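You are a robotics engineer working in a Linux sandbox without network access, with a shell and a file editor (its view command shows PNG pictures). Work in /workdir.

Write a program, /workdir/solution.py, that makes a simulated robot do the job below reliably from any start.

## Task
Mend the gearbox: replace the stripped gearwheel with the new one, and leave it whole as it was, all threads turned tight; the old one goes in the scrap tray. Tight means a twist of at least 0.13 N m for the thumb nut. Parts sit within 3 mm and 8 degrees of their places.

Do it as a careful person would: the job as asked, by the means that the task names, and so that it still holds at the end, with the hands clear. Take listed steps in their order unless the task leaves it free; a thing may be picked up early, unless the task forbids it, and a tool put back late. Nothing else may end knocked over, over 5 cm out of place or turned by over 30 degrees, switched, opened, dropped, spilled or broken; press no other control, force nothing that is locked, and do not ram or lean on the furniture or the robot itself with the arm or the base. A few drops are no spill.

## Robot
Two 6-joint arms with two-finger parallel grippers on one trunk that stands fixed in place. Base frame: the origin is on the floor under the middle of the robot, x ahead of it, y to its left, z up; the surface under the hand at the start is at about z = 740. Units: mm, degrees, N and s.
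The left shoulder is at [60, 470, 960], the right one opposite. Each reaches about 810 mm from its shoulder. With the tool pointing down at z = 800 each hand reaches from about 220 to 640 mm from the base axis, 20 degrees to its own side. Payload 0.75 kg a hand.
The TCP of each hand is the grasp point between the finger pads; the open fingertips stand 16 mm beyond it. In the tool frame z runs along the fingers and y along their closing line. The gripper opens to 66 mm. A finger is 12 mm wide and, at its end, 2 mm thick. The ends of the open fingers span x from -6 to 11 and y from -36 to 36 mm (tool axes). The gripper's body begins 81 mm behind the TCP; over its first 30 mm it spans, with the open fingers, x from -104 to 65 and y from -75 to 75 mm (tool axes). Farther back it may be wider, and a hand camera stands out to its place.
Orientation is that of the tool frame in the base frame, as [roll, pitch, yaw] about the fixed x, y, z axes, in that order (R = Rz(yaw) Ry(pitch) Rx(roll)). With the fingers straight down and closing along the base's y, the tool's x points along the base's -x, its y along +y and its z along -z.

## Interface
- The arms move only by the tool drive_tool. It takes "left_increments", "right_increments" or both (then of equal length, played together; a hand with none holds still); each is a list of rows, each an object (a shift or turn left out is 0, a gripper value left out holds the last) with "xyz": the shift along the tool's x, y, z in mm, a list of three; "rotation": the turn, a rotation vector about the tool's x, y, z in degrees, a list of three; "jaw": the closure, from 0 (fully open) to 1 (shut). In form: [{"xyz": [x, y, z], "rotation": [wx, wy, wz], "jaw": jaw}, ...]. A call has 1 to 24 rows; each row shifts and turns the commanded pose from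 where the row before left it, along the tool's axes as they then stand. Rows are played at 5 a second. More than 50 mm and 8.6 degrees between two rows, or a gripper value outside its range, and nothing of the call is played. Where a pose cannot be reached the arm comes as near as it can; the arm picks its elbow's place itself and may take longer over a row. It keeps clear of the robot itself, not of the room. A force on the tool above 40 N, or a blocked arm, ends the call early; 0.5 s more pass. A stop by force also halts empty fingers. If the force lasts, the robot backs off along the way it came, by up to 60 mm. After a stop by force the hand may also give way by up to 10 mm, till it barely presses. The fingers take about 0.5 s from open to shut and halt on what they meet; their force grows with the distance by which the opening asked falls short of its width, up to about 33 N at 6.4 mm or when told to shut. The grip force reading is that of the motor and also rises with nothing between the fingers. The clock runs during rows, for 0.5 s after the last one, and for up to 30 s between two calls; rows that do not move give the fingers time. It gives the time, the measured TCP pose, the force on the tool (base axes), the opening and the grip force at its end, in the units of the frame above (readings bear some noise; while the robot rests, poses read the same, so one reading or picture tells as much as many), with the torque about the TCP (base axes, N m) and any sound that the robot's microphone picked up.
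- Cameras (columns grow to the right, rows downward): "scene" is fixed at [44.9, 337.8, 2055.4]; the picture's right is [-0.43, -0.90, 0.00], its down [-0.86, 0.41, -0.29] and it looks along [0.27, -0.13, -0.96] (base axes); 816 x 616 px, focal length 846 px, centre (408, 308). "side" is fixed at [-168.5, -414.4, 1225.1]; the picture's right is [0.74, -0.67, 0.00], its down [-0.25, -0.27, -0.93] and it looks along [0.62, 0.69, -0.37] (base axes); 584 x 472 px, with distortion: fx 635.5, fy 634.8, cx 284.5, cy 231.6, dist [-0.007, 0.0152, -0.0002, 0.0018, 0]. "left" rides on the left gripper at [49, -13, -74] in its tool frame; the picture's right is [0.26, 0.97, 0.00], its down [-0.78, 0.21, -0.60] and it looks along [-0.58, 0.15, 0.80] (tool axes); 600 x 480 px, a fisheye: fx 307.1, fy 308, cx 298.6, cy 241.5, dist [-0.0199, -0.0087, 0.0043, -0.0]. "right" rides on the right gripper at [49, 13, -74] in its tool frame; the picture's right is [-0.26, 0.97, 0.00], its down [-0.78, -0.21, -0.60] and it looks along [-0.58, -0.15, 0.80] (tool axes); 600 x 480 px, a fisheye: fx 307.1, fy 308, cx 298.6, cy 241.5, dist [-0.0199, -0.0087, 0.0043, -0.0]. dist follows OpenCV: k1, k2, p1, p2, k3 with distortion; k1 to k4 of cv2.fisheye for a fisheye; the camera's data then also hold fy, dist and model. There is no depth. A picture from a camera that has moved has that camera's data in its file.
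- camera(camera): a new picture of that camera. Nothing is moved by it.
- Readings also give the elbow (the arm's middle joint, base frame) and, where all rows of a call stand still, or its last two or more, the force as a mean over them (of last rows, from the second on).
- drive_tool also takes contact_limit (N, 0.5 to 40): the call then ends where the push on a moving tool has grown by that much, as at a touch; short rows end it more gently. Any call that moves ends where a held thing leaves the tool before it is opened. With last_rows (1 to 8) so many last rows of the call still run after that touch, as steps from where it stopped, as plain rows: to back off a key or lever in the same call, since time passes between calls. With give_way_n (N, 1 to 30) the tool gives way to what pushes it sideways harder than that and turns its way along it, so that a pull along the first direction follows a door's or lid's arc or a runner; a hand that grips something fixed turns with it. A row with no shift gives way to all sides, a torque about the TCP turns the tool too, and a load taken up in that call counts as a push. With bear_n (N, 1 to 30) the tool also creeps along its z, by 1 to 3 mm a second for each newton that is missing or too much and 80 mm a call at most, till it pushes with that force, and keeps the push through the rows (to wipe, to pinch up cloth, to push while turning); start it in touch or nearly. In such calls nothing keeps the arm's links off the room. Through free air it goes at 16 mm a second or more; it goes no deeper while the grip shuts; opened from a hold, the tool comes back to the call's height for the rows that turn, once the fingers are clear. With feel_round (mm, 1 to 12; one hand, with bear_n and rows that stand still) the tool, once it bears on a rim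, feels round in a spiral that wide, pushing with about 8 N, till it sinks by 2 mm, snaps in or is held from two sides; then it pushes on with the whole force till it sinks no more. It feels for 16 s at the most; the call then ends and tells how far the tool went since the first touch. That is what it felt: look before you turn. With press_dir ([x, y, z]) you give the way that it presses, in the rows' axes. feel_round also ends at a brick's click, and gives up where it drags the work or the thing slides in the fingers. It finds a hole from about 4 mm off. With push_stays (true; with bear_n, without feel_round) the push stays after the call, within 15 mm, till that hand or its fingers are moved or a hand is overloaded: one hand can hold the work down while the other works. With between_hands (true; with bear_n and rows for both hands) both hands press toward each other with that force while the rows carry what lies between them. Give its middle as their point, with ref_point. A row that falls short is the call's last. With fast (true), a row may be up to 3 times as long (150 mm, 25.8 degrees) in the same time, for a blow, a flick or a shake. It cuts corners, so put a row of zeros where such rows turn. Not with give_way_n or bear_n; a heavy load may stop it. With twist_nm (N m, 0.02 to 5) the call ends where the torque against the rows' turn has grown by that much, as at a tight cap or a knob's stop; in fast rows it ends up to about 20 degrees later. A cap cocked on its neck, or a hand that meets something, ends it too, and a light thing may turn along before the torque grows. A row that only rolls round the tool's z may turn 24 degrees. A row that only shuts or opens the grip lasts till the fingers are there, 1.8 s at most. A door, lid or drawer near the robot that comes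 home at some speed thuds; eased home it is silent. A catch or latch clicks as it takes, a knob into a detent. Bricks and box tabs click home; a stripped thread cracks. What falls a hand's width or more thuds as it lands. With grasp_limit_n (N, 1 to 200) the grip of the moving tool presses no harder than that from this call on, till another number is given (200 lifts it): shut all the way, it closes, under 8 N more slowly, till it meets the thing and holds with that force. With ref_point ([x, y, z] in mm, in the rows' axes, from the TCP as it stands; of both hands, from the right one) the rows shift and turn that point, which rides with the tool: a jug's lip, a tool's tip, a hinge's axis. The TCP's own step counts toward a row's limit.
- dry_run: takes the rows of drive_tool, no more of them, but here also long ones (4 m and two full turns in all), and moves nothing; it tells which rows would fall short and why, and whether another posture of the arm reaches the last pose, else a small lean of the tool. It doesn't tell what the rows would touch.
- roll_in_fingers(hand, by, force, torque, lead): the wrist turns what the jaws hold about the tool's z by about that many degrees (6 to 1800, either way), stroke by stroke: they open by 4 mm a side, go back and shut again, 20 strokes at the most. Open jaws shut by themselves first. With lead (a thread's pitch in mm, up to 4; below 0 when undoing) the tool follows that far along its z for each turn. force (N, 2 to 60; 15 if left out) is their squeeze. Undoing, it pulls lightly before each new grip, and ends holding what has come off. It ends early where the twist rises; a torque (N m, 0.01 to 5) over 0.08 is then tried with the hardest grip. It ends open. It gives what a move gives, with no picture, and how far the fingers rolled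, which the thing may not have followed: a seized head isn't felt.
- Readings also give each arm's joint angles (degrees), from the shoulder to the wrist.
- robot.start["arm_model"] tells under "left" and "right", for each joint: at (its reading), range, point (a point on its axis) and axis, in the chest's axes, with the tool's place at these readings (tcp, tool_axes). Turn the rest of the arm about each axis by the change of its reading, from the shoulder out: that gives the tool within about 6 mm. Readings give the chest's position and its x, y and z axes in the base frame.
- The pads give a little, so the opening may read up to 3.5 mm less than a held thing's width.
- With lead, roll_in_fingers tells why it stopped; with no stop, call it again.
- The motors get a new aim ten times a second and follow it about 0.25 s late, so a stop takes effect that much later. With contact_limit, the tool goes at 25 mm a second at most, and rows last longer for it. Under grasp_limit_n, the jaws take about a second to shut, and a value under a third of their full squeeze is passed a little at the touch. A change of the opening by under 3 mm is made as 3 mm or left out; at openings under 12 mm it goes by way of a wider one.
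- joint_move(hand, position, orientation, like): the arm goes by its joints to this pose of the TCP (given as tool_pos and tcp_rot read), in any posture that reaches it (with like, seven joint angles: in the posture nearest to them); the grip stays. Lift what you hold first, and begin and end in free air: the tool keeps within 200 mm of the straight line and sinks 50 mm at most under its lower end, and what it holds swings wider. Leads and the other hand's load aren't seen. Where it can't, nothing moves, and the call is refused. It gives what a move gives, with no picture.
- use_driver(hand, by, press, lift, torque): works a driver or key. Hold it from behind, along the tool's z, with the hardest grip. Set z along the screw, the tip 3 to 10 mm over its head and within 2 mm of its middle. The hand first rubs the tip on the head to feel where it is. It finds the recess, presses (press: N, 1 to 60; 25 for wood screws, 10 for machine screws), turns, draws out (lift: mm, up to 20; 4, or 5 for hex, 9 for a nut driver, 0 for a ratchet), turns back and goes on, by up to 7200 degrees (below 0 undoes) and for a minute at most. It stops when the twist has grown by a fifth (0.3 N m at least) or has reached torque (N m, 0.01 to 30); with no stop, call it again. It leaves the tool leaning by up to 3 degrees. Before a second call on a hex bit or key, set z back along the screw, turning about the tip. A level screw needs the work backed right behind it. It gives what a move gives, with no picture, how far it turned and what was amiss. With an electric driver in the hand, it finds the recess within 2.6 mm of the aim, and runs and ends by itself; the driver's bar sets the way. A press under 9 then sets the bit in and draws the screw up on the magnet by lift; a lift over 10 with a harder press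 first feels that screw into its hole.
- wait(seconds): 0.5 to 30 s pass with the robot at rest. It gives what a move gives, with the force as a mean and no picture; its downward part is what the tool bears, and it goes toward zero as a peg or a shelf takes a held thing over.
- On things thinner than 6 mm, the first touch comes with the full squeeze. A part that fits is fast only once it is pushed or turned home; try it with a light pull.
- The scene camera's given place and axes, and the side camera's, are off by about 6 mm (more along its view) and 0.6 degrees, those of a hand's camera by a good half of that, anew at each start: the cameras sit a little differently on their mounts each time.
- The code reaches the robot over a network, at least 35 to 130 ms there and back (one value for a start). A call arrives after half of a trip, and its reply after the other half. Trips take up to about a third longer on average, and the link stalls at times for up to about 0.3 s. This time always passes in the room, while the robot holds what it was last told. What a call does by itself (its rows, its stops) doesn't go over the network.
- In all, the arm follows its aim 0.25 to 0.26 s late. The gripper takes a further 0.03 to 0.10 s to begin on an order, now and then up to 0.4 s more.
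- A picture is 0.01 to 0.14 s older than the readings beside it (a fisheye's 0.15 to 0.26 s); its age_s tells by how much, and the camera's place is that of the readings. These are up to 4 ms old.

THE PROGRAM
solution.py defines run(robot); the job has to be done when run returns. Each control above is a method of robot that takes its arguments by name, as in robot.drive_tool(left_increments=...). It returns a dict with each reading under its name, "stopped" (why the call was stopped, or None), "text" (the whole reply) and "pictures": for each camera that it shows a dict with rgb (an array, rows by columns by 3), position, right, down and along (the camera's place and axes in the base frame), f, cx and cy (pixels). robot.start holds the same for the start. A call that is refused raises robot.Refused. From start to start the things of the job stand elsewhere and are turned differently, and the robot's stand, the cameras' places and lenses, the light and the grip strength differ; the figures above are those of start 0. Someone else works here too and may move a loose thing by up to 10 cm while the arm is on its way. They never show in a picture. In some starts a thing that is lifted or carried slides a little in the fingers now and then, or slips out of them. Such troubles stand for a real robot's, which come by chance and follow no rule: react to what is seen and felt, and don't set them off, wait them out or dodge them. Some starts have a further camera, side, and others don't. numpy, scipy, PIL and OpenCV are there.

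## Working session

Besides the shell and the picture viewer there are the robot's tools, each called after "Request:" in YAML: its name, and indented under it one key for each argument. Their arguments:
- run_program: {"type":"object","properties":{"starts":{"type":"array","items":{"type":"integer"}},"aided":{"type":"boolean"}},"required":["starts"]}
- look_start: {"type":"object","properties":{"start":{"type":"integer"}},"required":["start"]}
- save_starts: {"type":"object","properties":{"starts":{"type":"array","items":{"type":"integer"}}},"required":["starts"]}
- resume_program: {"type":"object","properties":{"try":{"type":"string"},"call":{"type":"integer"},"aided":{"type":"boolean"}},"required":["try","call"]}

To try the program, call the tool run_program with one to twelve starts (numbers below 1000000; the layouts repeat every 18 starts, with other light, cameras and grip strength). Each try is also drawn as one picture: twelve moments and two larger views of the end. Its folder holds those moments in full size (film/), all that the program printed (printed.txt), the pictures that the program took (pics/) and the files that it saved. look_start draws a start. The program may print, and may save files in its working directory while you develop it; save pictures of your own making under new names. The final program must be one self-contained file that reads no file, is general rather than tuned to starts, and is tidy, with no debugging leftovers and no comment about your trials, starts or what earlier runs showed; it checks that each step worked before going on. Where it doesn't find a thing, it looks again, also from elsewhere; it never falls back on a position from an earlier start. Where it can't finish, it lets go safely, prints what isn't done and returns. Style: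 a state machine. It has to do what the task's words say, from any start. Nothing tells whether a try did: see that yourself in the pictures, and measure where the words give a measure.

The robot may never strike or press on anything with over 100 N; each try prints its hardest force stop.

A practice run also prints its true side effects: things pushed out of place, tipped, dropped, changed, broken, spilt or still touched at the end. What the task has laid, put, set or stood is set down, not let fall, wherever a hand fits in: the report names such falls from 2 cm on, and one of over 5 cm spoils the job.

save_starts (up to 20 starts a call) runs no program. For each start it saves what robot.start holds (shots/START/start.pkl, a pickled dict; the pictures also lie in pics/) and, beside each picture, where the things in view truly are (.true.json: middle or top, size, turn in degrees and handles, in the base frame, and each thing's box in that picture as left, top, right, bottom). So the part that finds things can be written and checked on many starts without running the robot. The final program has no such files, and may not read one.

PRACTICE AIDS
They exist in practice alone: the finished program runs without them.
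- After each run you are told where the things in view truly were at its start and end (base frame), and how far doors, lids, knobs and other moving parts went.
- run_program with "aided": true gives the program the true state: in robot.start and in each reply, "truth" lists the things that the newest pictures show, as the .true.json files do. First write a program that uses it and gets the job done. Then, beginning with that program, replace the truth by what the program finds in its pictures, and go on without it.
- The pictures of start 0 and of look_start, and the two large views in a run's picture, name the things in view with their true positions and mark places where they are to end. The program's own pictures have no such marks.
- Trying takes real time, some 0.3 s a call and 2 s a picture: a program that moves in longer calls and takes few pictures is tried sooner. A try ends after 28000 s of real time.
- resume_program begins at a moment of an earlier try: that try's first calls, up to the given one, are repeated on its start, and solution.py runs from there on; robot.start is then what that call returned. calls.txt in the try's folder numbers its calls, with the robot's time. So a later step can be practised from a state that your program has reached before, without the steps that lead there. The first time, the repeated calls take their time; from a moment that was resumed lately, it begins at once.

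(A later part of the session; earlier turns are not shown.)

```bash
sed -n 960,1500p /workdir/solution.py
```

```text
    """Points on the fingers, the gripper's body, its camera and the wrist."""
    points = [(x, y, -81) for x in np.linspace(-104, 65, 14) for y in np.linspace(-75, 75, 13)]
    points += [(x, y, -66) for x in (35, 52, 70) for y in (-35, -12, 12, 35)]
    points += [(x, y, z) for x, z in ((-104, -120), (-104, -160), (-45, -235), (45, -160), (45, -235)) for y in (-40, 0, 40)]
    for z in np.arange(16, -81, -6):
        x0, x1, y0, y1 = (np.interp(z, FINGER_SECTIONS[:, 0], column) for column in FINGER_SECTIONS.T[1:])
        points += [(x, side * (opening / 2 + y), z) for x in (x0, (x0 + x1) / 2, x1) for y in (y0, y1) for side in (1, -1)]
    return np.array(points, float)


def clearance(points, bodies):
    return min([solid.distance(apply(inv(pose), points)).min() for solids, pose in bodies for solid in solids],
               default=np.inf)


def leaning(yaw, lean):
    """The tool leant about its closing line, with the fingers pointing away from the camera's side."""
    return pointing_down(yaw) @ turn((0, -lean, 0))


def grasp_pose(point, yaw, lean):
    R = leaning(yaw, lean)
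    return frame(R, np.asarray(point) + (0, 0, 0.1 * abs(lean)) - R @ PINCH)


def ways_down(in_hand, stances):
    """The cost and tilt of those stances to which a leaning hand can bring its load."""
    upright = heading(-in_hand[[2, 0], 2])
    return [(cost, tilt) for tilt, cost in stances.items() if LEAN_RANGE[0] <= wrap(upright + tilt) <= LEAN_RANGE[1]]


def standing(solids, R, point):
    """The pose of a body that is turned by R and touches the level of a point, right above it."""
    rims = np.vstack([solid.rim[:, :3] + (0, 0, z) for solid in solids for z in (solid.z0, solid.z1)]) @ R.T
    return frame(R, point - (*rims[:, :2].mean(0), rims[:, 2].min()))


def view_pose(arm, point, distance, yaw=None):
    """A pose that points at a place from a distance, leaning no more than the reach demands."""
    for lean in range(0, 45, 5):
        outward = rot_z(arm.bearing(point))
        R = outward @ turn((0, -lean, 0)) @ outward.T @ pointing_down(arm.bearing(point) if yaw is None else yaw)
        pose = frame(R, np.asarray(point) - R[:, 2] * distance)
        if arm.span(pose) < EASY_SPAN + 10:
            break
    return pose


def carried_level(in_hand, point, yaw):
    """The tool's pose, at about this yaw, that holds its load level with the load's foot at a point."""
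    tool = inv(in_hand)
    return frame(rot_z(yaw - yaw_of(tool)), point) @ tool


# ------------------------------------------------------------------ the cell: what is where, and handling it

TRAVEL_HEIGHT = BOARD_TOP + 150
SIDE_LIMIT = 505.0  # the hands go no farther to the side than about their own shoulders
FRONT_LIMIT = 560.0
BODY_LIMIT = 252.0  # at the height of the table, the robot keeps its grippers ahead of this x
TURNING_LINE = 400.0  # at this y a hand has room to lean both ways
EASY_REACH, LEANING_REACH = 548.0, 635.0
# How far a thing may lie from where it is expected: x, y, z in mm and the turns about them in degrees.
FIRST_SIGHT = (10, 10, 8, 4, 4, 5)
SEEN_BEFORE = (3, 3, 2, 1, 1, 2)
LYING = (5, 5, 4, 1.2, 1.2, 5)
SLANTING = (5, 5, 5, 6, 6, 5)
IN_FINGERS = (3, 0.7, 3, 2, 2.5, 2)
GOOD_FIT = 0.55
HARDEST_GRIP = 200
OUT_OF_REACH = 600  # the cost of a grasp that is not even tried
TRAY_SOLIDS = [Solid(0, 0, 0, 22, (50, 50))]
TRAY_FLOOR = 4.0


@dataclass(eq=False)
class Part:
    """A part of the gearbox. It is mounted, in a hand, or lies loose at `pose`."""
    name: str
    shape: list
    underside: list
    boss: object
    look: Look
    width: float
    pinch_height: float
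    squeeze: float
    x: float = 0.0
    seat: float = 0.0
    guide_top: float = 0.0
    mounted: bool = True
    rise: float = 0.0
    turns_left: float = 0.0
    pose: object = None
    in_hand: object = None
    parking: object = None
    put_away: bool = False
    fallen: bool = False

    @property
    def solids(self):
        return self.shape + self.underside if self.fallen else self.shape

    @property
    def thread(self):
        return THREAD_LENGTH if self.look is NUT_LOOK else 0.0

    def slipped_on(self):
        """Notes that it has been slid onto its pins, as far as it goes without turning."""
        self.mounted, self.rise, self.turns_left = True, self.thread, self.thread / THREAD_PITCH

    @property
    def round(self):
        return np.isscalar(self.look.half)

    @property
    def in_place(self):
        return self.mounted and self.rise < self.thread + 3

    @property
    def capsized(self):
        """Whether it is held so aslant that the hand needs room to lean, if it is to right it."""
        return self.in_hand is not None and lean_of(self.in_hand) > 35

    @property
    def radius(self):
        return float(np.max(self.look.half))

    def grip_point(self, place):
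        """Where the pads are to take it: a little below the middle of its rim, whichever way up it lies."""
        middle = (self.shape[0].z0 + self.shape[0].z1) / 2
        return apply(place, (0, 0, middle)) - (0, 0, middle - self.pinch_height)


def nut(name, x):
    return Part(name, nut_solids(), NUT_UNDERSIDE, NUT_COLLAR, NUT_LOOK, 25.5, 7.0, 15, x, NUT_SEAT, STUD_TOP)


def gear(name, look, mounted):
    shape = gear_solids()
    return Part(name, shape, GEAR_UNDERSIDE, shape[1], look, 48.5, 4.5, 25, PIN_X, GEAR_SEAT, PIN_TOP, mounted)


class Cell:
    """The robot's knowledge of the workplace, and its ways of looking at things and moving them."""

    def __init__(self, robot):
        self.robot = robot
        self.left, self.right = Arm(robot, "left"), Arm(robot, "right")
        self.nuts = [nut("left thumb nut", -STUD_X), nut("right thumb nut", STUD_X)]
        self.bar = Part("bearing bar", bar_solids(), [], None, BAR_LOOK, 21.3, 4.5, 30, 0.0, BAR_SEAT, STUD_TOP)
        self.old_gear = gear("stripped gearwheel", OLD_GEAR_LOOK, True)
        self.new_gear = gear("new gearwheel", NEW_GEAR_LOOK, False)
        self.parts = self.nuts + [self.bar, self.old_gear, self.new_gear]
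        self.table = FreeSpace((400, self.left.shoulder[1] - 30))
        self.board = self.box = self.tray = None
        self.errand = None  # an arm, and the part that it is to fetch for the other one

    def other(self, arm):
        return self.right if arm is self.left else self.left

    # ---- what stands where

    def gearbox(self, without=None):
        on = [part for part in self.parts if part.mounted and part is not without]
        return gearbox_solids(self.old_gear in on or self.new_gear in on, self.bar in on,
                              {part.x: part.rise for part in self.nuts if part in on})

    def seat_of(self, part):
        return self.box @ shift(part.x, 0, part.seat)

    def place_of(self, part):
        return raised(self.seat_of(part), part.rise) if part.mounted else part.pose

    def loose(self):
        return [part for part in self.parts if not part.mounted and part.in_hand is None and part.pose is not None]

    def too_far(self, arm, part):
        """Whether a loose part lies so far from an arm that the other one had better fetch it."""
        return arm.reach(part.pose[:3, 3]) > max(LEANING_REACH - 15, self.other(arm).reach(part.pose[:3, 3]) + 20)

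    def awkwardness(self, arm, pose, opening, part, tray=True):
        """A cost for a pose at which the hand takes or leaves a part: stretch, lean, twist and crowding."""
        points = apply(pose, hand_points(opening))
        tall = [(self.gearbox(without=part), self.box)] + [(TRAY_SOLIDS, self.tray)] * tray
        low = [(other.solids[:1], other.pose) for other in self.loose() if other is not part]
        across = self.board[:3, 1] * np.sign(self.board[0, 1])
        beyond_board = ((points - self.board[:3, 3]) @ across).max() - BOARD_LOOK.half[1]
        bearing, reach = arm.bearing(pose[:3, 3]), arm.reach(pose[:3, 3])
        twisted = abs(wrap(yaw_of(pose) - bearing))
        outward, sideways, _ = np.degrees(np.arcsin(np.clip(rot_z(-bearing) @ pose[:3, 2], -1, 1)))
        strain = 1.5 * max(0.0, arm.span(pose) - EASY_SPAN) + 30 * max(0.0, outward - np.clip((reach - 260) / 6, 5, 31)) \
            + 0.6 * lean_of(pose) + 0.03 * twisted + 400 * (twisted + 1.2 * abs(sideways) > 165)
        crowding = (30 if lean_of(pose) > 32 else 3) * max(0.0, 10 - clearance(points, tall)) \
            + 3 * max(0.0, 10 - clearance(points, low)) + 0.3 * max(0.0, beyond_board - 25)
        trespass = max(0.0, np.abs(points[:, 1]).max() - max(SIDE_LIMIT + 110, abs(pose[1, 3]) + 12)) \
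            + 5 * max(0.0, BODY_LIMIT - apply(pose, (0, 0, -80))[0])
        return strain + crowding + 20 * trespass

    def yaws_for(self, arm, part, place):
        if not part.round:
            return heading(place[:3, 0]) + np.array([0, 180])
        if 20 < tilt_of(place) < 160:
            return heading(place[:3, 2]) + np.array([0, 180])
        return arm.bearing(place[:3, 3]) + np.arange(-150, 151, 15)

    def choose_grasp(self, arm, part, place):
        """The cost, yaw and lean of the best grasp of a part at a place."""
        point, stances = part.grip_point(place), FLAT if part is self.old_gear or self.errand else ON_TABLE
        in_the_open = self.floor_at(point) == TABLE_TOP and arm.reach(point) < 520
        choices = []
        for lean in LEANS + STEEP_LEANS * bool(in_the_open):
            if choices and min(choices)[0] < 0.6 * abs(lean):
                break
            for yaw in self.yaws_for(arm, part, place):
                pose = grasp_pose(point, yaw, lean)
                slope = np.degrees(abs(pose[:3, 1] @ place[:3, 2]))
                cost = self.awkwardness(arm, pose, part.width + 16, part) + 4 * max(0.0, slope - 2) \
                    + min(ways_down(inv(pose) @ place, stances))[0]
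                if not part.round and not part.mounted:
                    cost += self.awkwardness(arm, self.seat_of(part) @ inv(place) @ pose, part.width + 10, part)
                choices.append((cost, yaw, lean))
        return min(choices)

    def choose_parking(self, part):
        """A free place on the table for a part. The small parts leave room for the bar."""
        grid, room = self.table.grid, self.table.radii() - part.radius
        taken = [(other, other.pose[:3, 3]) for other in self.loose()]
        if self.bar not in self.loose() and self.bar.parking is not None and not part.capsized:
            taken.append((self.bar, self.bar.parking))
        for other, point in taken:
            if other is not part:
                room = np.minimum(room, np.linalg.norm((grid - point)[..., :2], axis=2) - other.radius - part.radius)
        distance = np.linalg.norm((grid - self.box[:3, 3])[..., :2], axis=2)
        reach = np.linalg.norm((grid - self.left.shoulder)[..., :2], axis=2)
        merit = np.minimum(room, 32) - 0.03 * np.abs(distance - 260) - 0.1 * np.abs(reach - np.clip(reach, 280, 480))
        if part.capsized:
            merit += 0.2 * np.minimum(room, 80) - 0.3 * np.abs(grid[..., 1] - TURNING_LINE) - 0.1 * np.abs(reach - 370)
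        allowed = (grid[..., 0] > BODY_LIMIT + 15) & (grid[..., 1] < SIDE_LIMIT)
        best = np.unravel_index(np.where(allowed, merit, -np.inf).argmax(), merit.shape)
        part.parking = grid[best]
        return room[best]

    def meeting_place(self, part):
        """The free place on the board that both arms reach best."""
        def cost(point):
            room = min(clearance(point[None], bodies) - part.radius, point[0] - BODY_LIMIT)
            return max(self.left.reach(point), self.right.reach(point)) + 3 * max(0.0, 35 - room) + 1000 * (room < 8)

        bodies = [(self.gearbox(), self.box), (TRAY_SOLIDS, self.tray)] + [(o.solids, o.pose) for o in self.loose()]
        xs, ys = (np.linspace(-half, half, 21) for half in np.array(BOARD_LOOK.half) - part.radius - 15)
        return min(apply(self.board, [(x, y, 0) for x in xs for y in ys]), key=cost)

    def survey_table(self, arm):
        self.travel(arm, frame(pointing_down(0), (350, arm.shoulder[1] - 20, 1040)))
        picture = arm.picture()
        self.table.update(picture, self.load_of(arm))

    # ---- moving

    def travel(self, arm, goal, opening=None):
        """Goes to a pose by way of a height at which the hand and its load clear everything."""
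        def overhead(pose):
            x, y, z = pose[:3, 3]
            return frame(pose[:3, :3], (x, np.clip(y, -SIDE_LIMIT, SIDE_LIMIT), max(z, TRAVEL_HEIGHT)))

        if norm(gap(arm.pose, goal)[:2]) > 40 or norm(gap(arm.pose, goal)[3:]) > 30:
            if norm(gap(arm.pose, overhead(arm.pose))) > 12:
                arm.move(overhead(arm.pose))
            if norm(gap(goal, overhead(goal))) > 12:
                arm.move(overhead(goal), opening=opening)
        arm.move(goal, opening=opening)

    def rest(self, arm):
        home = frame(pointing_down(0), (290, arm.shoulder[1], 990))
        if norm(gap(arm.pose, home)[:3]) > 30:
            self.travel(arm, home)

    def make_way(self, arm):
        self.rest(self.other(arm))

    # ---- looking

    def scene_pictures(self):
        for camera in ("scene", "side"):
            if camera in self.robot.start["pictures"]:
                yield Picture(self.robot.camera(camera=camera)["pictures"][camera])

    def pictures_around(self, arm, point, distance):
        """Pictures of a place from above it and then from all around."""
        for x, y in ((0, 0), (0, 100), (0, -100), (-90, 0), (80, 0)):
            aim = np.clip(np.asarray(point) + (x, y, 0), (0, -SIDE_LIMIT, 0), (FRONT_LIMIT, SIDE_LIMIT, np.inf))
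            self.travel(arm, view_pose(arm, aim, distance), opening=None if arm.load else FULL_OPENING)
            yield arm.picture()

    def load_of(self, arm):
        return [(arm.load.solids, arm.pose @ arm.load.in_hand)] if arm.load else []

    def accept_gearbox(self, arm, seen):
        """The gearbox stands level on the board, so what it seems to lack of that is the arm's own error."""
        before = arm.pose
        arm.correct(levelled(seen, BOARD_TOP) @ inv(seen) @ before)
        self.box = levelled(arm.pose @ inv(before) @ seen, BOARD_TOP)

    def fix(self, arm):
        """Takes a close look at the gearbox, and returns the picture."""
        picture, solids, others = arm.picture(), self.gearbox(), self.load_of(arm)
        seen, score = locate(picture, solids, self.box, SEEN_BEFORE, others, 10)
        if score < GOOD_FIT + 0.15:
            wider = locate(picture, solids, self.box, FIRST_SIGHT, others, 50, (-4, 0, 4), (-4, 0, 4))
            if wider[1] > score + 0.05:
                seen, score = wider
        if score < GOOD_FIT:
            raise Trouble("the gearbox is not where it was")
        self.accept_gearbox(arm, seen)
        picture.pose = arm.pose @ arm.mount
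        return picture

    def learn_roll(self, arm):
        """Measures the offset of the wrist's roll: with it wrong, the gearbox seems to shift as the hand passes over."""
        centre, views = apply(self.box, (0, 0, 60)), []
        for side in (-60, 60):
            self.travel(arm, view_pose(arm, centre + rot_z(arm.bearing(centre)) @ (0, side, 0), 130))
            self.fix(arm)
            views.append((arm.joints, inv(arm.pose) @ self.box))
        tools = [arm.forward(joints + arm.offsets)[0] for joints, _ in views]
        boxes = [levelled(tool @ seen) for tool, (_, seen) in zip(tools, views)]
        way = gap(*tools)[:2]
        seen_way = gap(*[box @ inv(seen) for box, (_, seen) in zip(boxes, views)])[:2] - gap(*boxes)[:2]
        error = wrap(heading(seen_way) - heading(way))
        if abs(error) > 14 or abs(norm(seen_way) - norm(way)) > 5 or abs(gap(*boxes)[5]) > 1.5:
            raise Trouble("the gearbox has moved between two looks")
        arm.offsets[5] += error * arm.clockwise
        arm.roll_known, self.box = True, levelled(arm.pose @ views[1][1], BOARD_TOP)

    def gearbox_guesses(self, picture):
        """Ever more poses at which to search: the last one, those of the blue bar, then all around."""
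        yield [self.box]
        if self.bar.mounted:
            for _, pose in find_shapes(picture, GEARBOX_LOOK, self.box[:3, 3], 150, BOARD_TOP, 0.6)[:2]:
                yield [turned_like(pose, self.box)]
        yield [shift(x, y) @ self.box @ frame(rot_z(yaw))
               for x in range(-100, 101, 50) for y in range(-100, 101, 50) for yaw in range(-40, 41, 8)]

    def find_gearbox(self, arm, doubtful=None):
        """Finds the gearbox from above, and returns the picture. A `doubtful` part may or may not be on its pins."""
        self.make_way(arm)
        solids = self.gearbox()
        for picture in self.pictures_around(arm, apply(self.box, (doubtful.x if doubtful else 0, 0, 60)), 130):
            others = self.load_of(arm)
            if doubtful:
                others.append((doubtful.solids, raised(self.seat_of(doubtful), doubtful.thread)))
            for guesses in self.gearbox_guesses(picture):
                if len(guesses) > 1:
                    slid = sorted((slide(picture, solids, guess, 45, others) for guess in guesses), key=lambda s: -s[0])
                    guesses = [levelled(pose, BOARD_TOP) for _, pose in slid[:5]]
                seen, score = best_fit(locate(picture, solids, guess, FIRST_SIGHT, others, 50, (-4, 0, 4), (-8, 0, 8))
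                                       for guess in guesses)
                if score > GOOD_FIT + 0.1:
                    self.accept_gearbox(arm, seen)
                    if not arm.roll_known:
                        self.learn_roll(arm)
                        return self.find_gearbox(arm, doubtful)
                    picture.pose = arm.pose @ arm.mount
                    return picture
        raise Trouble("the gearbox cannot be found")

    def floor_at(self, point):
        on_board = (np.abs(apply(inv(self.board), point)[:2]) < BOARD_LOOK.half).all()
        return BOARD_TOP if on_board else TABLE_TOP

    def is_twin(self, picture, part, pose):
        """Whether what a picture shows at this pose is the part's twin, whose place is known."""
        eye = picture.pose[:3, 3]
        sight = unit(part.grip_point(pose) - eye)
        return any(norm(np.cross(other.grip_point(self.place_of(other)) - eye, sight)) < 16 for other in self.parts
                   if other is not part and other.width == part.width and other.in_hand is None)

    def is_hidden(self, picture, point):
        """Whether the gearbox stands between the camera and a point."""
        eye, point = apply(inv(self.box), [picture.pose[:3, 3], point])
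        return any(solid.hides(eye, point[None])[0] for solid in self.gearbox())

    def may_lie(self, picture, part, pose):
        """Whether a part could rest at this pose: within reach, on the gearbox or on the floor beside it."""
        middle = apply(pose, (0, 0, 7))
        on_gearbox = (np.abs(apply(inv(self.box), middle)[:2]) < (75, 33)).all()
        height = middle[2] - self.floor_at(middle) - PLATE_TOP * on_gearbox
        return -8 < height < part.radius + 12 + 45 * on_gearbox and not self.is_twin(picture, part, pose) \
            and min(self.left.reach(middle), self.right.reach(middle)) < LEANING_REACH + 50 and middle[0] < FRONT_LIMIT + 50

    def spot(self, picture, part, centre, radius):
        """The pose of a loose part that a hand's picture shows within `radius` of a point, or None."""
        seen = (self.spot_fallen if part.fallen else self.spot_upright)(picture, part, centre, radius)
        return None if seen is None else turned_like(seen, part.pose)

    def spot_upright(self, picture, part, centre, radius):
        found = [pose for look in part.look.variants()
                 for _, pose in find_shapes(picture, look, centre, radius, self.floor_at(centre), 0.6)[:6]
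                 if not self.is_hidden(picture, part.grip_point(pose))]
        for pose in sorted(found, key=lambda pose: norm(pose[:3, 3] - centre)):
            seen, score = locate(picture, part.solids, pose, (5, 5, 8, 1.2, 1.2, 5), (), 8, (0,), (-9, 0, 9))
            if score < GOOD_FIT + 0.2:
                slants = [seen @ frame(turn(rot_z(way) @ (12, 0, 0)), (0, 0, dz))
                          for way in range(0, 360, 60) for dz in (0, 5)]
                slanted = best_fit(refine(picture, part.solids, start, start, SLANTING) for start in slants)
                if slanted[1] > score + 0.1:
                    seen, score = slanted
            if score > GOOD_FIT + 0.08 and not self.is_twin(picture, part, seen):
                return seen
        return None

    def spot_fallen(self, picture, part, centre, radius):
        places, floors = [], self.floor_at(centre) + np.array((0, PLATE_TOP, BAR_SEAT))
        for pose in fallen_places(picture, part.look, centre, radius, floors):
            u = picture.project(pose[:3, 3])
            if self.may_lie(picture, part, pose) and all(norm(u - picture.project(other[:3, 3])) > 15 for other in places):
                places.append(pose)
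        fits = [(pose, merit) for place in places[:4] for pose, merit in any_way_up(picture, part.solids, part.boss, place)
                if norm((pose[:3, 3] - centre)[:2]) < radius + 20 and self.may_lie(picture, part, pose)
                and any(stands_out(picture, look, part.shape[0], pose) > 0.7 for look in part.look.variants())]
        seen, merit = best_fit(fits + [(part.pose, 0.0)])
        return seen if merit > GOOD_FIT + (0.25 if 45 < tilt_of(seen) < 135 else 0.1) else None

    def notice_neighbours(self, picture, part):
        for other in self.loose():
            if other is not part and other is not self.old_gear and norm(gap(part.pose, other.pose)[:2]) < 250:
                seen = self.spot(picture, other, other.pose[:3, 3], 120)
                other.pose = other.pose if seen is None else seen

    def find_part(self, arm, part):
        """Looks for a loose part near its last place, then all over the arm's side and any way up. True if found."""
        self.make_way(arm)
        last = part.pose
        elsewhere = [np.array((400, share * arm.shoulder[1], TABLE_TOP)) for share in (1.1, 0.6, 0.1)]
        for centre in [last[:3, 3]] + sorted(elsewhere, key=lambda point: norm(point - last[:3, 3])):
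            for picture in self.pictures_around(arm, centre, 165):
                seen = self.spot(picture, part, centre, 220)
                if seen is not None:
                    part.pose = seen
                    self.notice_neighbours(picture, part)
                    if not part.fallen or self.too_far(arm, part) or self.study(arm, part):
                        return True
            part.fallen = True
        part.pose = last
        return False

    def study(self, arm, part):
        """Looks at a fallen part from close by, from one side after another. True once two looks agree on how it lies."""
        def view(yaw, lean):
            return raised(grasp_pose(point + 20 * pointing_down(yaw)[:, 0], yaw, lean), 60)

        point, tried = part.grip_point(part.pose), []
        for _ in range(4):
            tried.append(yaw_of(arm.pose))
            _, yaw, lean = min((self.awkwardness(arm, view(yaw, lean), FULL_OPENING, part)
                                + 40 * sum(abs(wrap(yaw - other)) < 45 for other in tried), yaw, lean)
                               for yaw in arm.bearing(point) + np.arange(-120, 121, 30) for lean in LEANS[::2])
            self.travel(arm, view(yaw, lean), FULL_OPENING)
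            before, seen = part.pose, self.spot(arm.picture(), part, point, 40)
            if seen is not None:
                part.pose = seen
                if tilt_of(inv(before) @ seen) < 15:
                    part.fallen = tilt_of(seen) > 10
                    part.pose = levelled(seen) if part.round and not part.fallen else seen
                    return True
        return False

    def look_closer(self, arm, part):
        if part.mounted:
            self.fix(arm)
            return
        picture = arm.picture()
        seen, score = locate(picture, part.solids, part.pose, SLANTING if part.fallen else LYING, (),
                             45 if part.fallen else 20, (0,), (-3, 0, 3))
        if score < GOOD_FIT - 0.1:
            raise Trouble(f"the {part.name} is not where it was")
        part.pose = seen

    def check_hold(self, arm, picture=None):
        """Sees how the load sits in the fingers. Tells whether it is held square and deep enough to be fitted."""
        part = arm.load
        if arm.opening < part.width - 5:
            raise Trouble(f"the {part.name} has slipped out")
        picture, guess = picture or arm.picture(), arm.pose @ part.in_hand
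        seen, score = locate(picture, part.solids, guess, IN_FINGERS, (), 14, (0,), (-4, 0, 4))
        if score < GOOD_FIT - 0.1:
            return False
        part.in_hand = inv(arm.pose) @ seen
        off = apply(part.in_hand, (0, 0, part.pinch_height)) - PINCH
        return lean_of(part.in_hand) < 12 and abs(off[0]) < 7 and -3 < off[2] < 6

    def height_on_gearbox(self, picture, part, spread=3.0):
        """How far above its seat a part is seen, and how well it is seen."""
        body = [(self.gearbox(without=part), self.box)]
        seat = self.seat_of(part)
        seen, score = best_fit(refine(picture, part.solids, raised(seat, part.rise + dz), raised(seat, part.rise),
                                      (0.3, 0.3, spread, 0.5, 0.5, 0.3), body, (4, 3, 2, 2))
                               for dz in spread * np.arange(-1, 1.1, 0.5))
        return seen[2, 3] - seat[2, 3], score

    # ---- taking and leaving

    def close_on(self, arm, part, yaw, lean, squeeze):
        """Comes down on a part in steps, each with a fresh look, and shuts the fingers on it."""
        def grasp():
            place = self.place_of(part)
            along = yaw if part.round else yaw + wrap(heading(place[:3, 0]) - yaw, 180)
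            return grasp_pose(part.grip_point(place), along, lean)

        for height in (55, 18):
            self.travel(arm, raised(grasp(), height), opening=min(FULL_OPENING, part.width + 18))
            self.look_closer(arm, part)
        arm.move(grasp(), step=8)
        arm.settle(grasp(), loose=1.5)
        arm.shut(squeeze)
        if abs(arm.opening - part.width) > 4:
            raise Trouble(f"the fingers have missed the {part.name}")

    def lift(self, arm, part):
        """Draws a gripped part straight up, off its pins if it is on any, and sees that it alone has come along."""
        start, from_pins = arm.pose, part.mounted
        height = 12 + from_pins * (part.guide_top - part.seat - part.rise)
        part.pose = self.place_of(part)
        arm.load, part.in_hand, part.mounted, part.put_away = part, inv(start) @ part.pose, False, False
        part.in_hand[1, 3] -= apply(part.in_hand, (0, 0, part.pinch_height))[1]  # the fingers centre what they shut on
        arm.move(raised(start, height), step=4, learn=False)
        picture = arm.picture()
        if from_pins:
            body, score = best_fit(locate(picture, self.gearbox(), guess, SEEN_BEFORE, self.load_of(arm), 10)
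                                   for guess in (self.box, arm.pose @ inv(start) @ self.box))
            risen = gap(self.box @ shift(part.x), body @ shift(part.x))[2]
            if gap(start, arm.pose)[2] - risen * (score > GOOD_FIT) < 0.35 * height:
                arm.move(start, step=4, learn=False)
                part.mounted = True
                self.let_go(arm, part)
                raise Trouble(f"the {part.name} sticks to the gearbox")
        self.check_hold(arm, picture)
        arm.move(raised(start, height + 15))

    def pick_up(self, arm, part):
        if arm.load is part:
```

```bash
sed -n 1500,2040p /workdir/solution.py
```

```text
        if arm.load is part:
            return
        if part.mounted:
            self.find_gearbox(arm)
        elif not self.find_part(arm, part) or self.too_far(arm, part):
            self.errand = self.other(arm), part
            raise Trouble(f"the {arm.side} arm does not find the {part.name} within its reach")
        self.take(arm, part)

    def take(self, arm, part):
        cost, yaw, lean = self.choose_grasp(arm, part, self.place_of(part))
        if cost > OUT_OF_REACH:
            raise Trouble(f"the hand cannot get at the {part.name}")
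        self.close_on(arm, part, yaw, lean, part.squeeze)
        self.lift(arm, part)

    def let_go(self, arm, part, spare=12):
        start = arm.pose
        arm.load = part.in_hand = None
        arm.relax()
        arm.open(part.width + spare)
        arm.move(raised(start, 35), step=12)

    def set_down(self, arm, part, point, stances):
        """Lowers the load till it stands at a point, in the best stance that the hand can give it, and lets go."""
        def pose_for(yaw, tilt):
            tool = carried_level(part.in_hand, point, yaw)
            R = turn(-tilt * tool[:3, 1]) @ (tool @ part.in_hand)[:3, :3]
            return standing(part.shape + part.underside, R, point) @ inv(part.in_hand)

        outside = norm((point - self.tray[:3, 3])[:2]) > 30
        spare = 12 if outside else 8
        # A part is stood on its edge from the side, since only from there can the hand lean far enough both ways.
        choices = [(cost, arm.bearing(point) + twisted, tilt) for cost, tilt in ways_down(part.in_hand, stances)
                   for twisted in range(-90, 91, 15) if abs(tilt) != 90 or abs(twisted) > 70]
        _, yaw, tilt = min((cost + self.awkwardness(arm, pose_for(yaw, tilt), part.width + spare, part, outside), yaw, tilt)
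                           for cost, yaw, tilt in choices)
        self.travel(arm, raised(pose_for(yaw, tilt), 35))
        self.check_hold(arm)
        goal = pose_for(yaw, tilt)
        arm.move(raised(goal, 9), step=10)
        arm.settle(moved(goal, np.r_[8 * arm.drift(point), 0, 0, 0]), loose=4, tries=2)
        arm.dip(5 - gap(arm.pose, goal)[2])
        if gap(goal, arm.pose)[2] > 5:
            self.table.bar(point)
            raise Trouble(f"the {part.name} has not come down to the surface")
        part.pose, part.fallen = arm.pose @ part.in_hand, part.fallen or abs(tilt) > 45
        if abs(tilt) <= 45:
            part.pose = levelled(part.pose, point[2])
        self.let_go(arm, part, spare)

    def free_place(self, arm, part):
        """A place on the table for the load, after a look from beside it to see that it is still free."""
        self.choose_parking(part)
        for _ in range(3):
            planned = part.parking
            self.travel(arm, frame(pointing_down(0), (planned[0], planned[1] - 60 - part.radius, TRAVEL_HEIGHT)))
            picture = arm.picture()
            self.table.update(picture, self.load_of(arm))
            if self.choose_parking(part) < 8:
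                self.survey_table(arm)
                self.choose_parking(part)
            elif norm(part.parking - planned) < 40:
                break
        if self.choose_parking(part) < 2:
            raise Trouble(f"there is no free place for the {part.name}")
        return part.parking

    def park(self, arm, part):
        """Puts a part on the table, upright. One that has fallen on its back is turned over a quarter at a time."""
        for _ in range(4):
            self.pick_up(arm, part)
            point, capsized = self.free_place(arm, part), part.capsized
            self.set_down(arm, part, point, ON_TABLE)
            if not capsized:
                return
            if 45 < tilt_of(part.pose) < 135:
                self.take(arm, part)
                self.set_down(arm, part, point, ON_TABLE)
        raise Trouble(f"the {part.name} cannot be turned upright")

    def slide_gearbox(self, target):
        """Takes the gearbox by its bar and shifts it with most of its weight borne, lest the board come along."""
        def bearing_weight(pose):
            return arm.posture(raised(pose @ hold, 8 * (arm.reach(pose[:3, 3]) / 470) ** 2))

        arm, bar = self.left, self.bar
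        self.find_gearbox(arm)
        farther = max(self.box, target, key=lambda pose: arm.reach(pose[:3, 3]))
        here, self.box = self.box, farther
        _, yaw, lean = self.choose_grasp(arm, bar, self.place_of(bar))
        self.box = here
        self.close_on(arm, bar, yaw + heading(here[:3, 0]) - heading(farther[:3, 0]), lean, HARDEST_GRIP)
        hold = inv(self.box) @ arm.pose
        try:
            start = bearing_weight(self.box)
            arm.go(start, step=3, learn=False)
            arm.go(bearing_weight(target), step=6, learn=False, start=start)
            arm.move(raised(target @ hold, -1), step=3, learn=False)
        finally:
            self.box = levelled(arm.pose @ inv(hold), BOARD_TOP)
        self.let_go(arm, bar, 20)
        self.find_gearbox(arm)

    def mount(self, arm, part):
        """Finds the tips of the pins with the part in the hand, slides it down on them and lets go."""
        tip = apply(self.box, (part.x, 0, part.guide_top))
        seat = self.seat_of(part)
        choices = []
        for yaw in self.yaws_for(arm, part, seat):
            pose = carried_level(part.in_hand, seat[:3, 3], yaw)
            reversed_ends = not part.round and (pose @ part.in_hand)[:3, 0] @ seat[:3, 0] < 0
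            choices.append((self.awkwardness(arm, pose, part.width + 10, part) + 40 * reversed_ends, yaw))
        yaw = min(choices)[1]

        def holding(height, aside=(0, 0, 0)):
            point = apply(self.box, (part.x, 0, height)) + aside
            if part.round:
                return carried_level(part.in_hand, point, yaw)
            poses = [frame(self.box[:3, :3] @ rot_z(end), point) @ inv(part.in_hand) for end in (0, 180)]
            return min(poses, key=lambda pose: abs(wrap(yaw_of(pose) - yaw)))

        def above_tip():
            """The height of the part's highest hole over the tips."""
            holes = [(0, 0, 0)] if part.round else [(-STUD_X, 0, 0), (STUD_X, 0, 0)]
            return apply(inv(self.box) @ arm.pose @ part.in_hand, holes)[:, 2].max() - part.guide_top

        beside = pointing_down(yaw) @ (0, 24, 0) * (not part.round)
        self.travel(arm, holding(STUD_TOP + 30, beside))
        self.check_hold(arm, self.fix(arm))
        for attempt in range(10):
            arm.move(holding(part.guide_top + 5, beside))
            if not self.check_hold(arm, self.fix(arm)):
                raise Trouble(f"the {part.name} sits askew in the fingers")
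            search = rot_z(137.5 * attempt) @ (0.35 * np.sqrt(max(0, attempt - 2)), 0, 0)
            drift = arm.drift(tip)
            arm.move(holding(part.guide_top, 4 * drift + search), step=10)
            arm.settle(holding(part.guide_top, 3.5 * drift + search), 0.7, 8, drift, 3 if part.round else 0.3)
            arm.dip(above_tip() + 5)
            self.check_hold(arm)
            if above_tip() < -2.4:
                break
            arm.move(holding(part.guide_top + 5), step=5, learn=False)
        else:
            raise Trouble(f"the {part.name} does not find its place")
        arm.move(holding(part.seat + part.thread - 2), step=3, learn=False)
        self.check_hold(arm)
        if above_tip() + part.guide_top > part.seat + part.thread + 4:
            raise Trouble(f"the {part.name} sticks above its seat")
        part.pose = arm.pose @ part.in_hand
        part.slipped_on()
        self.let_go(arm, part, 10)
        self.look_on_pins(self.fix(arm), part)
        if not part.in_place:
            raise Trouble(f"the {part.name} does not sit in its place")

    def look_on_pins(self, picture, part):
        part.slipped_on()
        height, score = self.height_on_gearbox(picture, part)
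        part.mounted = score > GOOD_FIT - 0.15
        part.rise = part.rise if height < part.thread + 3 else height


# ------------------------------------------------------------------ the job

STROKE = 330.0
STROKE_RISE = THREAD_PITCH * STROKE / 360
SEATED, TIGHT_ENOUGH, TIGHT = 0.07, 0.17, 0.21  # N m
TRIES = 10


class State(Enum):
    GET_READY = "getting ready"
    SURVEY = "finding the gearbox, the new gearwheel and the scrap tray"
    DRAW_NEAR = "drawing the gearbox within reach"
    REMOVE_NUTS = "taking the thumb nuts off"
    REMOVE_BAR = "taking the bearing bar off"
    SCRAP_GEAR = "putting the stripped gearwheel in the scrap tray"
    FIT_GEAR = "fitting the new gearwheel"
    FIT_BAR = "fitting the bearing bar"
    FIT_NUTS = "screwing the thumb nuts tight"
    INSPECT = "checking the mended gearbox"
    PUT_BACK = "putting the gearbox back"
    RECOVER = "getting clear"
    FETCH = "fetching a part with the other arm"
    GIVE_UP = "giving up"
    DONE = "done"


class Job(Cell):
    """The state machine. Each state returns the next one; after a Trouble it is entered again, by way of RECOVER."""

    def __init__(self, robot):
        super().__init__(robot)
        self.state = self.step = State.GET_READY
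        self.troubles = Counter()
        self.home = None
        self.twists = {}

    def run(self):
        while self.state is not State.DONE:
            if self.state not in (State.RECOVER, State.FETCH, State.GIVE_UP):
                self.step = self.state
            try:
                self.state = getattr(self, self.state.name.lower())()
            except (Trouble, self.robot.Refused, np.linalg.LinAlgError) as trouble:
                print(f"While {self.state.value}: {trouble}.")
                self.troubles[self.step] += 1
                self.step = getattr(trouble, "go_back", None) or self.step
                self.state = State.RECOVER if max(self.troubles.values()) < TRIES else State.GIVE_UP

    # ---- states

    def get_ready(self):
        for arm in (self.left, self.right):
            arm.sync()
            self.rest(arm)
            arm.calibrate()
        return State.SURVEY

    def survey(self):
        arm = self.left
        for picture in self.overviews():
            self.board = self.best(self.board, picture, BOARD_LOOK, (420, 0), 400, 0.55)
            if self.board is not None:
                centre = self.board[:3, 3]
                self.box = self.best(self.box, picture, GEARBOX_LOOK, centre, 220, 0.8)
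                self.tray = self.best(self.tray, picture, TRAY_LOOK, centre, 380, 0.7)
                self.new_gear.pose = self.best(self.new_gear.pose, picture, NEW_GEAR_LOOK, centre, 380, 0.85)
            if all(pose is not None for pose in (self.box, self.tray, self.new_gear.pose)):
                break
        else:
            raise Trouble("not everything is in sight")
        rough = self.box
        picture = self.find_gearbox(arm)
        error = shift(*gap(rough, self.box)[:2])
        if norm(error[:3, 3]) < 40:
            self.board, self.tray, self.new_gear.pose = error @ self.board, error @ self.tray, error @ self.new_gear.pose
        ring = [(PIN_X + 20 * np.cos(a), y * np.sin(a), 70) for a in np.radians(range(50, 131, 10)) for y in (20, -20)]
        rings = np.array([apply(self.box @ frame(rot_z(end)), ring) for end in (0, 180)])
        ochre = np.nansum(log_colours(picture, picture.project(rings)) @ YELLOW, axis=1)
        self.box = self.home = self.box @ frame(rot_z(180 * np.argmax(ochre)))
        self.survey_table(arm)
        if self.choose_parking(self.bar) < 2:
            raise Trouble("there is no room on the table")
        return State.DRAW_NEAR

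    def draw_near(self):
        gear = self.new_gear
        target = self.working_place()
        here, self.box = self.box, target
        cost, _, lean = self.choose_grasp(self.left, gear, gear.pose)
        self.box = here
        in_the_way = self.swept_clearance(target, gear.pose[None, :3, 3]) < gear.radius + 12
        if self.left.load or lean or cost > 20 or in_the_way:
            self.park(self.left, gear)
        if norm(gap(self.box, target)) > 8:
            self.slide_gearbox(target)
            if self.overreach(self.box) > 12:
                raise Trouble("the gearbox is still out of reach")
        return State.REMOVE_NUTS

    def remove_nuts(self):
        for part in self.nuts:
            if part.mounted:
                self.unscrew(part)
            if not part.put_away:
                self.park(self.left, part)
                part.put_away = True
        return State.REMOVE_BAR

    def remove_bar(self):
        self.park(self.left, self.bar)
        return State.SCRAP_GEAR

    def scrap_gear(self):
        gear, box = self.old_gear, self.box
        arm = next((arm for arm in (self.left, self.right) if arm.load), None) or self.scrap_arm()
        try:
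            self.pick_up(arm, gear)
            self.find_tray(arm)
            centre = apply(self.tray, (0, 0, TRAY_FLOOR))
            nearer = np.clip(arm.reach(centre) - 600, 0, 10) * unit((arm.shoulder - centre) * (1, 1, 0))
            self.set_down(arm, gear, centre + nearer, FLAT)
            seen = self.spot(self.find_tray(arm), gear, centre, 60)
        finally:
            if arm is self.right:
                self.box = box  # the two arms disagree by more than the gearbox has moved
        if seen is None or np.abs(apply(inv(self.tray), seen[:3, 3])[:2]).max() > 30:
            raise Trouble("the stripped gearwheel does not lie in the tray")
        return State.FIT_GEAR

    def fit_gear(self):
        self.fit(self.new_gear)
        return State.FIT_BAR

    def fit_bar(self):
        self.fit(self.bar)
        return State.FIT_NUTS

    def fit_nuts(self):
        for part in reversed(self.nuts):
            if part not in self.twists:
                self.fit(part)
                self.screw_down(part)
                self.twists[part] = self.tighten(part)
        return State.INSPECT

    def inspect(self):
        arm = self.left
        self.find_gearbox(arm)
        for part in self.nuts:
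            self.travel(arm, view_pose(arm, self.place_of(part)[:3, 3], 60), opening=FULL_OPENING)
            height, score = self.height_on_gearbox(self.fix(arm), part, 1.5)
            if height > 3 or score < GOOD_FIT - 0.15:
                del self.twists[part]
                raise Trouble(f"the {part.name} is not down on the bar", State.FIT_NUTS)
        return State.PUT_BACK

    def put_back(self):
        for _ in range(3):
            off = gap(self.box, self.home)
            if norm(off[:2]) < 18 and abs(off[5]) < 10:
                break
            self.slide_gearbox(self.home)
        else:
            raise Trouble("the gearbox does not go back to its place")
        for arm in (self.left, self.right):
            self.rest(arm)
        twists = " and ".join(f"{self.twists[part]:.2f}" for part in self.nuts)
        print(f"The gearbox is mended, its nuts tightened to {twists} N m; the stripped gearwheel is in the scrap tray.")
        return State.DONE

    def recover(self):
        """Raises the hands, each either open or holding a part, and learns what has become of a lost part."""
        for arm in (self.left, self.right):
            part, start = arm.load, arm.pose
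            if part and arm.opening < part.width - 5:
                self.lose(arm)
            if not arm.load:
                arm.relax()
                arm.open(arm.opening + 16)
            if start[2, 3] < TRAVEL_HEIGHT - 12:
                arm.move(raised(start, min(30, TRAVEL_HEIGHT - start[2, 3])), step=5, learn=False)
            if part and not arm.load and norm(gap(part.pose, self.seat_of(part))[:2]) < 30:
                self.look_on_pins(self.find_gearbox(arm, part), part)
        return State.FETCH if self.errand else self.step

    def fetch(self):
        """Brings a part that has strayed beyond one arm to a place that both of them reach."""
        arm, part = self.errand
        try:
            self.find_gearbox(arm)
            self.pick_up(arm, part)
            self.set_down(arm, part, self.meeting_place(part), FLAT)
        finally:
            self.errand = (arm, part) if arm.load else None
        self.find_gearbox(self.other(arm))
        return self.step

    def give_up(self):
        for arm in (self.left, self.right):
            part = arm.load
            with suppress(Trouble, self.robot.Refused):
                if part and arm.opening > part.width - 5:
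                    self.choose_parking(part)
                    self.set_down(arm, part, part.parking if arm is self.left else self.meeting_place(part), FLAT)
            with suppress(Trouble, self.robot.Refused):
                if not arm.load or arm.pose[2, 3] < BOARD_TOP + 45:
                    arm.open(arm.opening + 16)
                self.rest(arm)
        steps = list(State)
        print("Not done:", "; ".join(step.value for step in steps[steps.index(self.step):steps.index(State.RECOVER)]) + ".")
        return State.DONE

    # ---- the survey

    def overviews(self):
        for arm in (self.left, self.right):
            self.rest(arm)
        yield from self.scene_pictures()
        for arm in (self.left, self.right):
            self.make_way(arm)
            centre = (400, 0) if self.board is None else self.board[:2, 3]
            yield from self.pictures_around(arm, (centre[0], centre[1] + 0.2 * arm.shoulder[1], BOARD_TOP), 260)

    @staticmethod
    def best(known, picture, look, centre, radius, least):
        if known is not None:
            return known
        found = find_shapes(picture, look, np.asarray(centre, float), radius, BOARD_TOP, least)
        return found[0][1] if found else None

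    def find_tray(self, arm):
        for picture in self.pictures_around(arm, self.tray[:3, 3], 190):
            found = self.best(None, picture, TRAY_LOOK, self.tray[:3, 3], 200, 0.6)
            if found is not None:
                self.tray = found
                return picture
        raise Trouble("the scrap tray cannot be found")

    # ---- the place to work at

    def scrap_arm(self):
        """The left arm does all the work, except that the right one serves a tray which is beyond its reach."""
        left, right = (arm.reach(self.tray[:3, 3]) for arm in (self.left, self.right))
        return self.left if left < max(right, LEANING_REACH + 25) else self.right

    def overreach(self, box):
        """By how much a gearbox at this pose lies too far from the arms that are to work on it."""
        studs = max(self.left.reach(apply(box, (x, 0, 0))) for x in (-STUD_X, STUD_X))
        pin = self.scrap_arm().reach(apply(box, (PIN_X, 0, 0)))
        return max(0.0, studs - EASY_REACH) + 0.5 * max(0.0, pin - LEANING_REACH)

    def swept_clearance(self, target, points):
        foot, way = gearbox_solids(False, False, {})[:1], gap(self.box, target)
        return clearance(points * (1, 1, 0), [(foot, moved(self.box, way * t)) for t in (0.25, 0.5, 0.75, 1)])

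    def working_place(self):
        """The nearest pose on the board at which the gearbox is within easy reach."""
        if self.overreach(self.box) < 6:
            return self.box
        corners = [(x, y, 0) for x in (-78, 78) for y in (-36, 36)]
        tray = apply(self.tray, TRAY_SOLIDS[0].rim[::4, :3])
        places = []
        for x, y, yaw in itertools.product(range(-160, 161, 10), range(-160, 161, 10), range(-30, 31, 10)):
            pose = moved(self.box, np.array((x, y, 0, 0, 0, yaw), float))
            if (np.abs(apply(inv(self.board) @ pose, corners)[:, :2]) < np.array(BOARD_LOOK.half) - 6).all():
                places.append((np.hypot(x, y) + abs(yaw) + 8 * self.overreach(pose), pose))
        places.sort(key=lambda place: place[0])
        return next((pose for _, pose in places if self.swept_clearance(pose, tray) > 10), self.box)

    # ---- fitting parts

    def fit(self, part):
        """Mounts a part. If it is not held square, it is first put down and taken again."""
        arm = self.left
        if arm.load is part:
            self.find_gearbox(arm)
        for _ in range(4):
            if part.in_place:
                return
            self.pick_up(arm, part)
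            if self.check_hold(arm) and not part.fallen:
                return self.mount(arm, part)
            self.park(arm, part)
        raise Trouble(f"the {part.name} cannot be taken square")

    def lose(self, arm):
        part = arm.load
        last = arm.pose @ part.in_hand
        part.pose = levelled(last, self.floor_at(last[:3, 3]))
        arm.load = part.in_hand = None
        for other in self.loose():
            other.fallen |= other.look is part.look  # its twin too, since the one may be taken for the other

    def grip_nut(self, part, twist, squeeze):
        """Grips a nut on its stud, on the wrist's axis and with the wrist turned by `twist` from its middle."""
        arm = self.left

        def grasp():
            top = apply(self.place_of(part), (0, 0, part.pinch_height + PINCH[2]))
            return frame(pointing_down(arm.bearing(top) + twist), top)

        turn_back = wrap(yaw_of(arm.pose) - arm.bearing(arm.pose[:3, 3])) - twist
        if norm(gap(arm.pose, grasp())[:3]) > 8:
            self.find_gearbox(arm)
            self.travel(arm, raised(grasp(), 25), opening=42)
            self.fix(arm)
            arm.move(grasp(), step=8)
        else:
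            arm.relax()
            arm.open(42)
            arm.spin(turn_back)
        height, score = self.height_on_gearbox(self.fix(arm), part, 1.5)
        if score < GOOD_FIT - 0.1:
            raise Trouble(f"the {part.name} is not on its stud")
        part.rise = max(0.0, height)
        arm.settle(grasp(), loose=1.3, tries=4)
        arm.shut(squeeze)
        if abs(arm.opening - part.width) > 3:
            raise Trouble(f"the fingers have missed the {part.name}")

    def unscrew(self, part):
        """Turns a nut till both the count of its turns and its seen height say that it is free, and lifts it."""
        arm = self.left
        for _ in range(12):
            self.grip_nut(part, -STROKE / 2, HARDEST_GRIP if part.rise < 0.5 else part.squeeze)
            arm.spin(-STROKE)
            part.turns_left += STROKE / 360
            free = min(part.rise + STROKE_RISE, part.turns_left * THREAD_PITCH) > THREAD_LENGTH + 0.25
            part.rise = min(THREAD_LENGTH, part.rise + STROKE_RISE)
            if free:
                return self.lift(arm, part)
        raise Trouble(f"the {part.name} does not come off")

    def turn_until(self, twist, step, farthest):
        """Turns the gripped nut on in steps till it resists with this twist. Gives the greatest twist felt."""
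        felt = [0.0]
        while len(felt) * step <= farthest and felt[-1] < twist:
            self.left.spin(step)
            felt.append(self.left.felt_twist())
        return max(felt)

    def screw_down(self, part):
        """Runs a nut down in whole strokes while it cannot yet be seated, then feels its way to the seat."""
        for _ in range(12):
            free_run = part.turns_left > STROKE / 360 + 0.3
            self.grip_nut(part, STROKE / 2, part.squeeze if free_run else HARDEST_GRIP)
            part.turns_left -= STROKE / 360
            if free_run:
                self.left.spin(STROKE, sink=1)
            elif self.turn_until(SEATED, 12, STROKE) >= SEATED:
                return
            part.rise = max(0.0, part.rise - STROKE_RISE)
        raise Trouble(f"the {part.name} does not come down on the bar")

    def tighten(self, part):
        """Tightens a seated nut and gives its twist. The fingers close across the bar, so that it stays between them."""
        arm, greatest = self.left, 0.0
        for stroke in range(5):
            across = heading(self.box[:3, 0]) + 20 - arm.bearing(self.place_of(part)[:3, 3])
            self.grip_nut(part, wrap(across, 180), HARDEST_GRIP)
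            if part.rise > 3:
                raise Trouble(f"the {part.name} binds above the bar")
            greatest = max(greatest, self.turn_until(TIGHT, 3, 48))
            if greatest >= (TIGHT if stroke < 2 else TIGHT_ENOUGH):
                self.let_go(arm, part, 16)
                return greatest
        raise Trouble(f"the {part.name} does not get tight")


def run(robot):
    Job(robot).run()
```

```bash
cd /workdir/dev; cp /workdir/solution.py cand_052.py; md5sum /workdir/solution.py; cat summ.py; ls /workdir | head -30
```

```text
b26cb68d3f93a915fc9faad7c0fe024c  /workdir/solution.py
import sys,glob,re,numpy as np
for d in sorted(glob.glob('/workdir/runs/%s*/'%sys.argv[1])):
    L=open(d+'log.txt').read();st=None;pr={};
    for l in L.split('\n'):
        if l.startswith('== '): st=l.split()[1]
        if l.startswith('PROBE'): pr[st]=pr.get(st,0)+1
    felt=[(int(m[0]),[float(x) for x in m[1].split()]) for m in re.findall(r'felt (\d+) \[([^\]]*)\]',L)]
    tw=' '.join(('%d:%.2f'%(len(v),max(v)) if s==3 else '|%d:%.2f'%(len(v),max(v))) for s,v in felt)
    sc=[float(x) for x in re.findall(r'   score (\S+)',L)];hd=[float(x) for x in re.findall(r'   held (\S+)',L)]
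    print(d.split('/')[-2],'probes',list(pr.values()),'twist',tw,'| fix %.2f held %.2f'%(min(sc),min(hd,default=0)),'roll',re.findall(r'roll (\S+)',L),'risen',max(map(float,re.findall(r'LIFTED .* (\S+)\n',L)),default=0),'insp',re.findall(r'height \w+ thumb nut (\S+)',L.split('== INSPECT')[-1])[:2] if '== INSPECT' in L else '')
dev
pics
runs
shots
solution.py
start0
```

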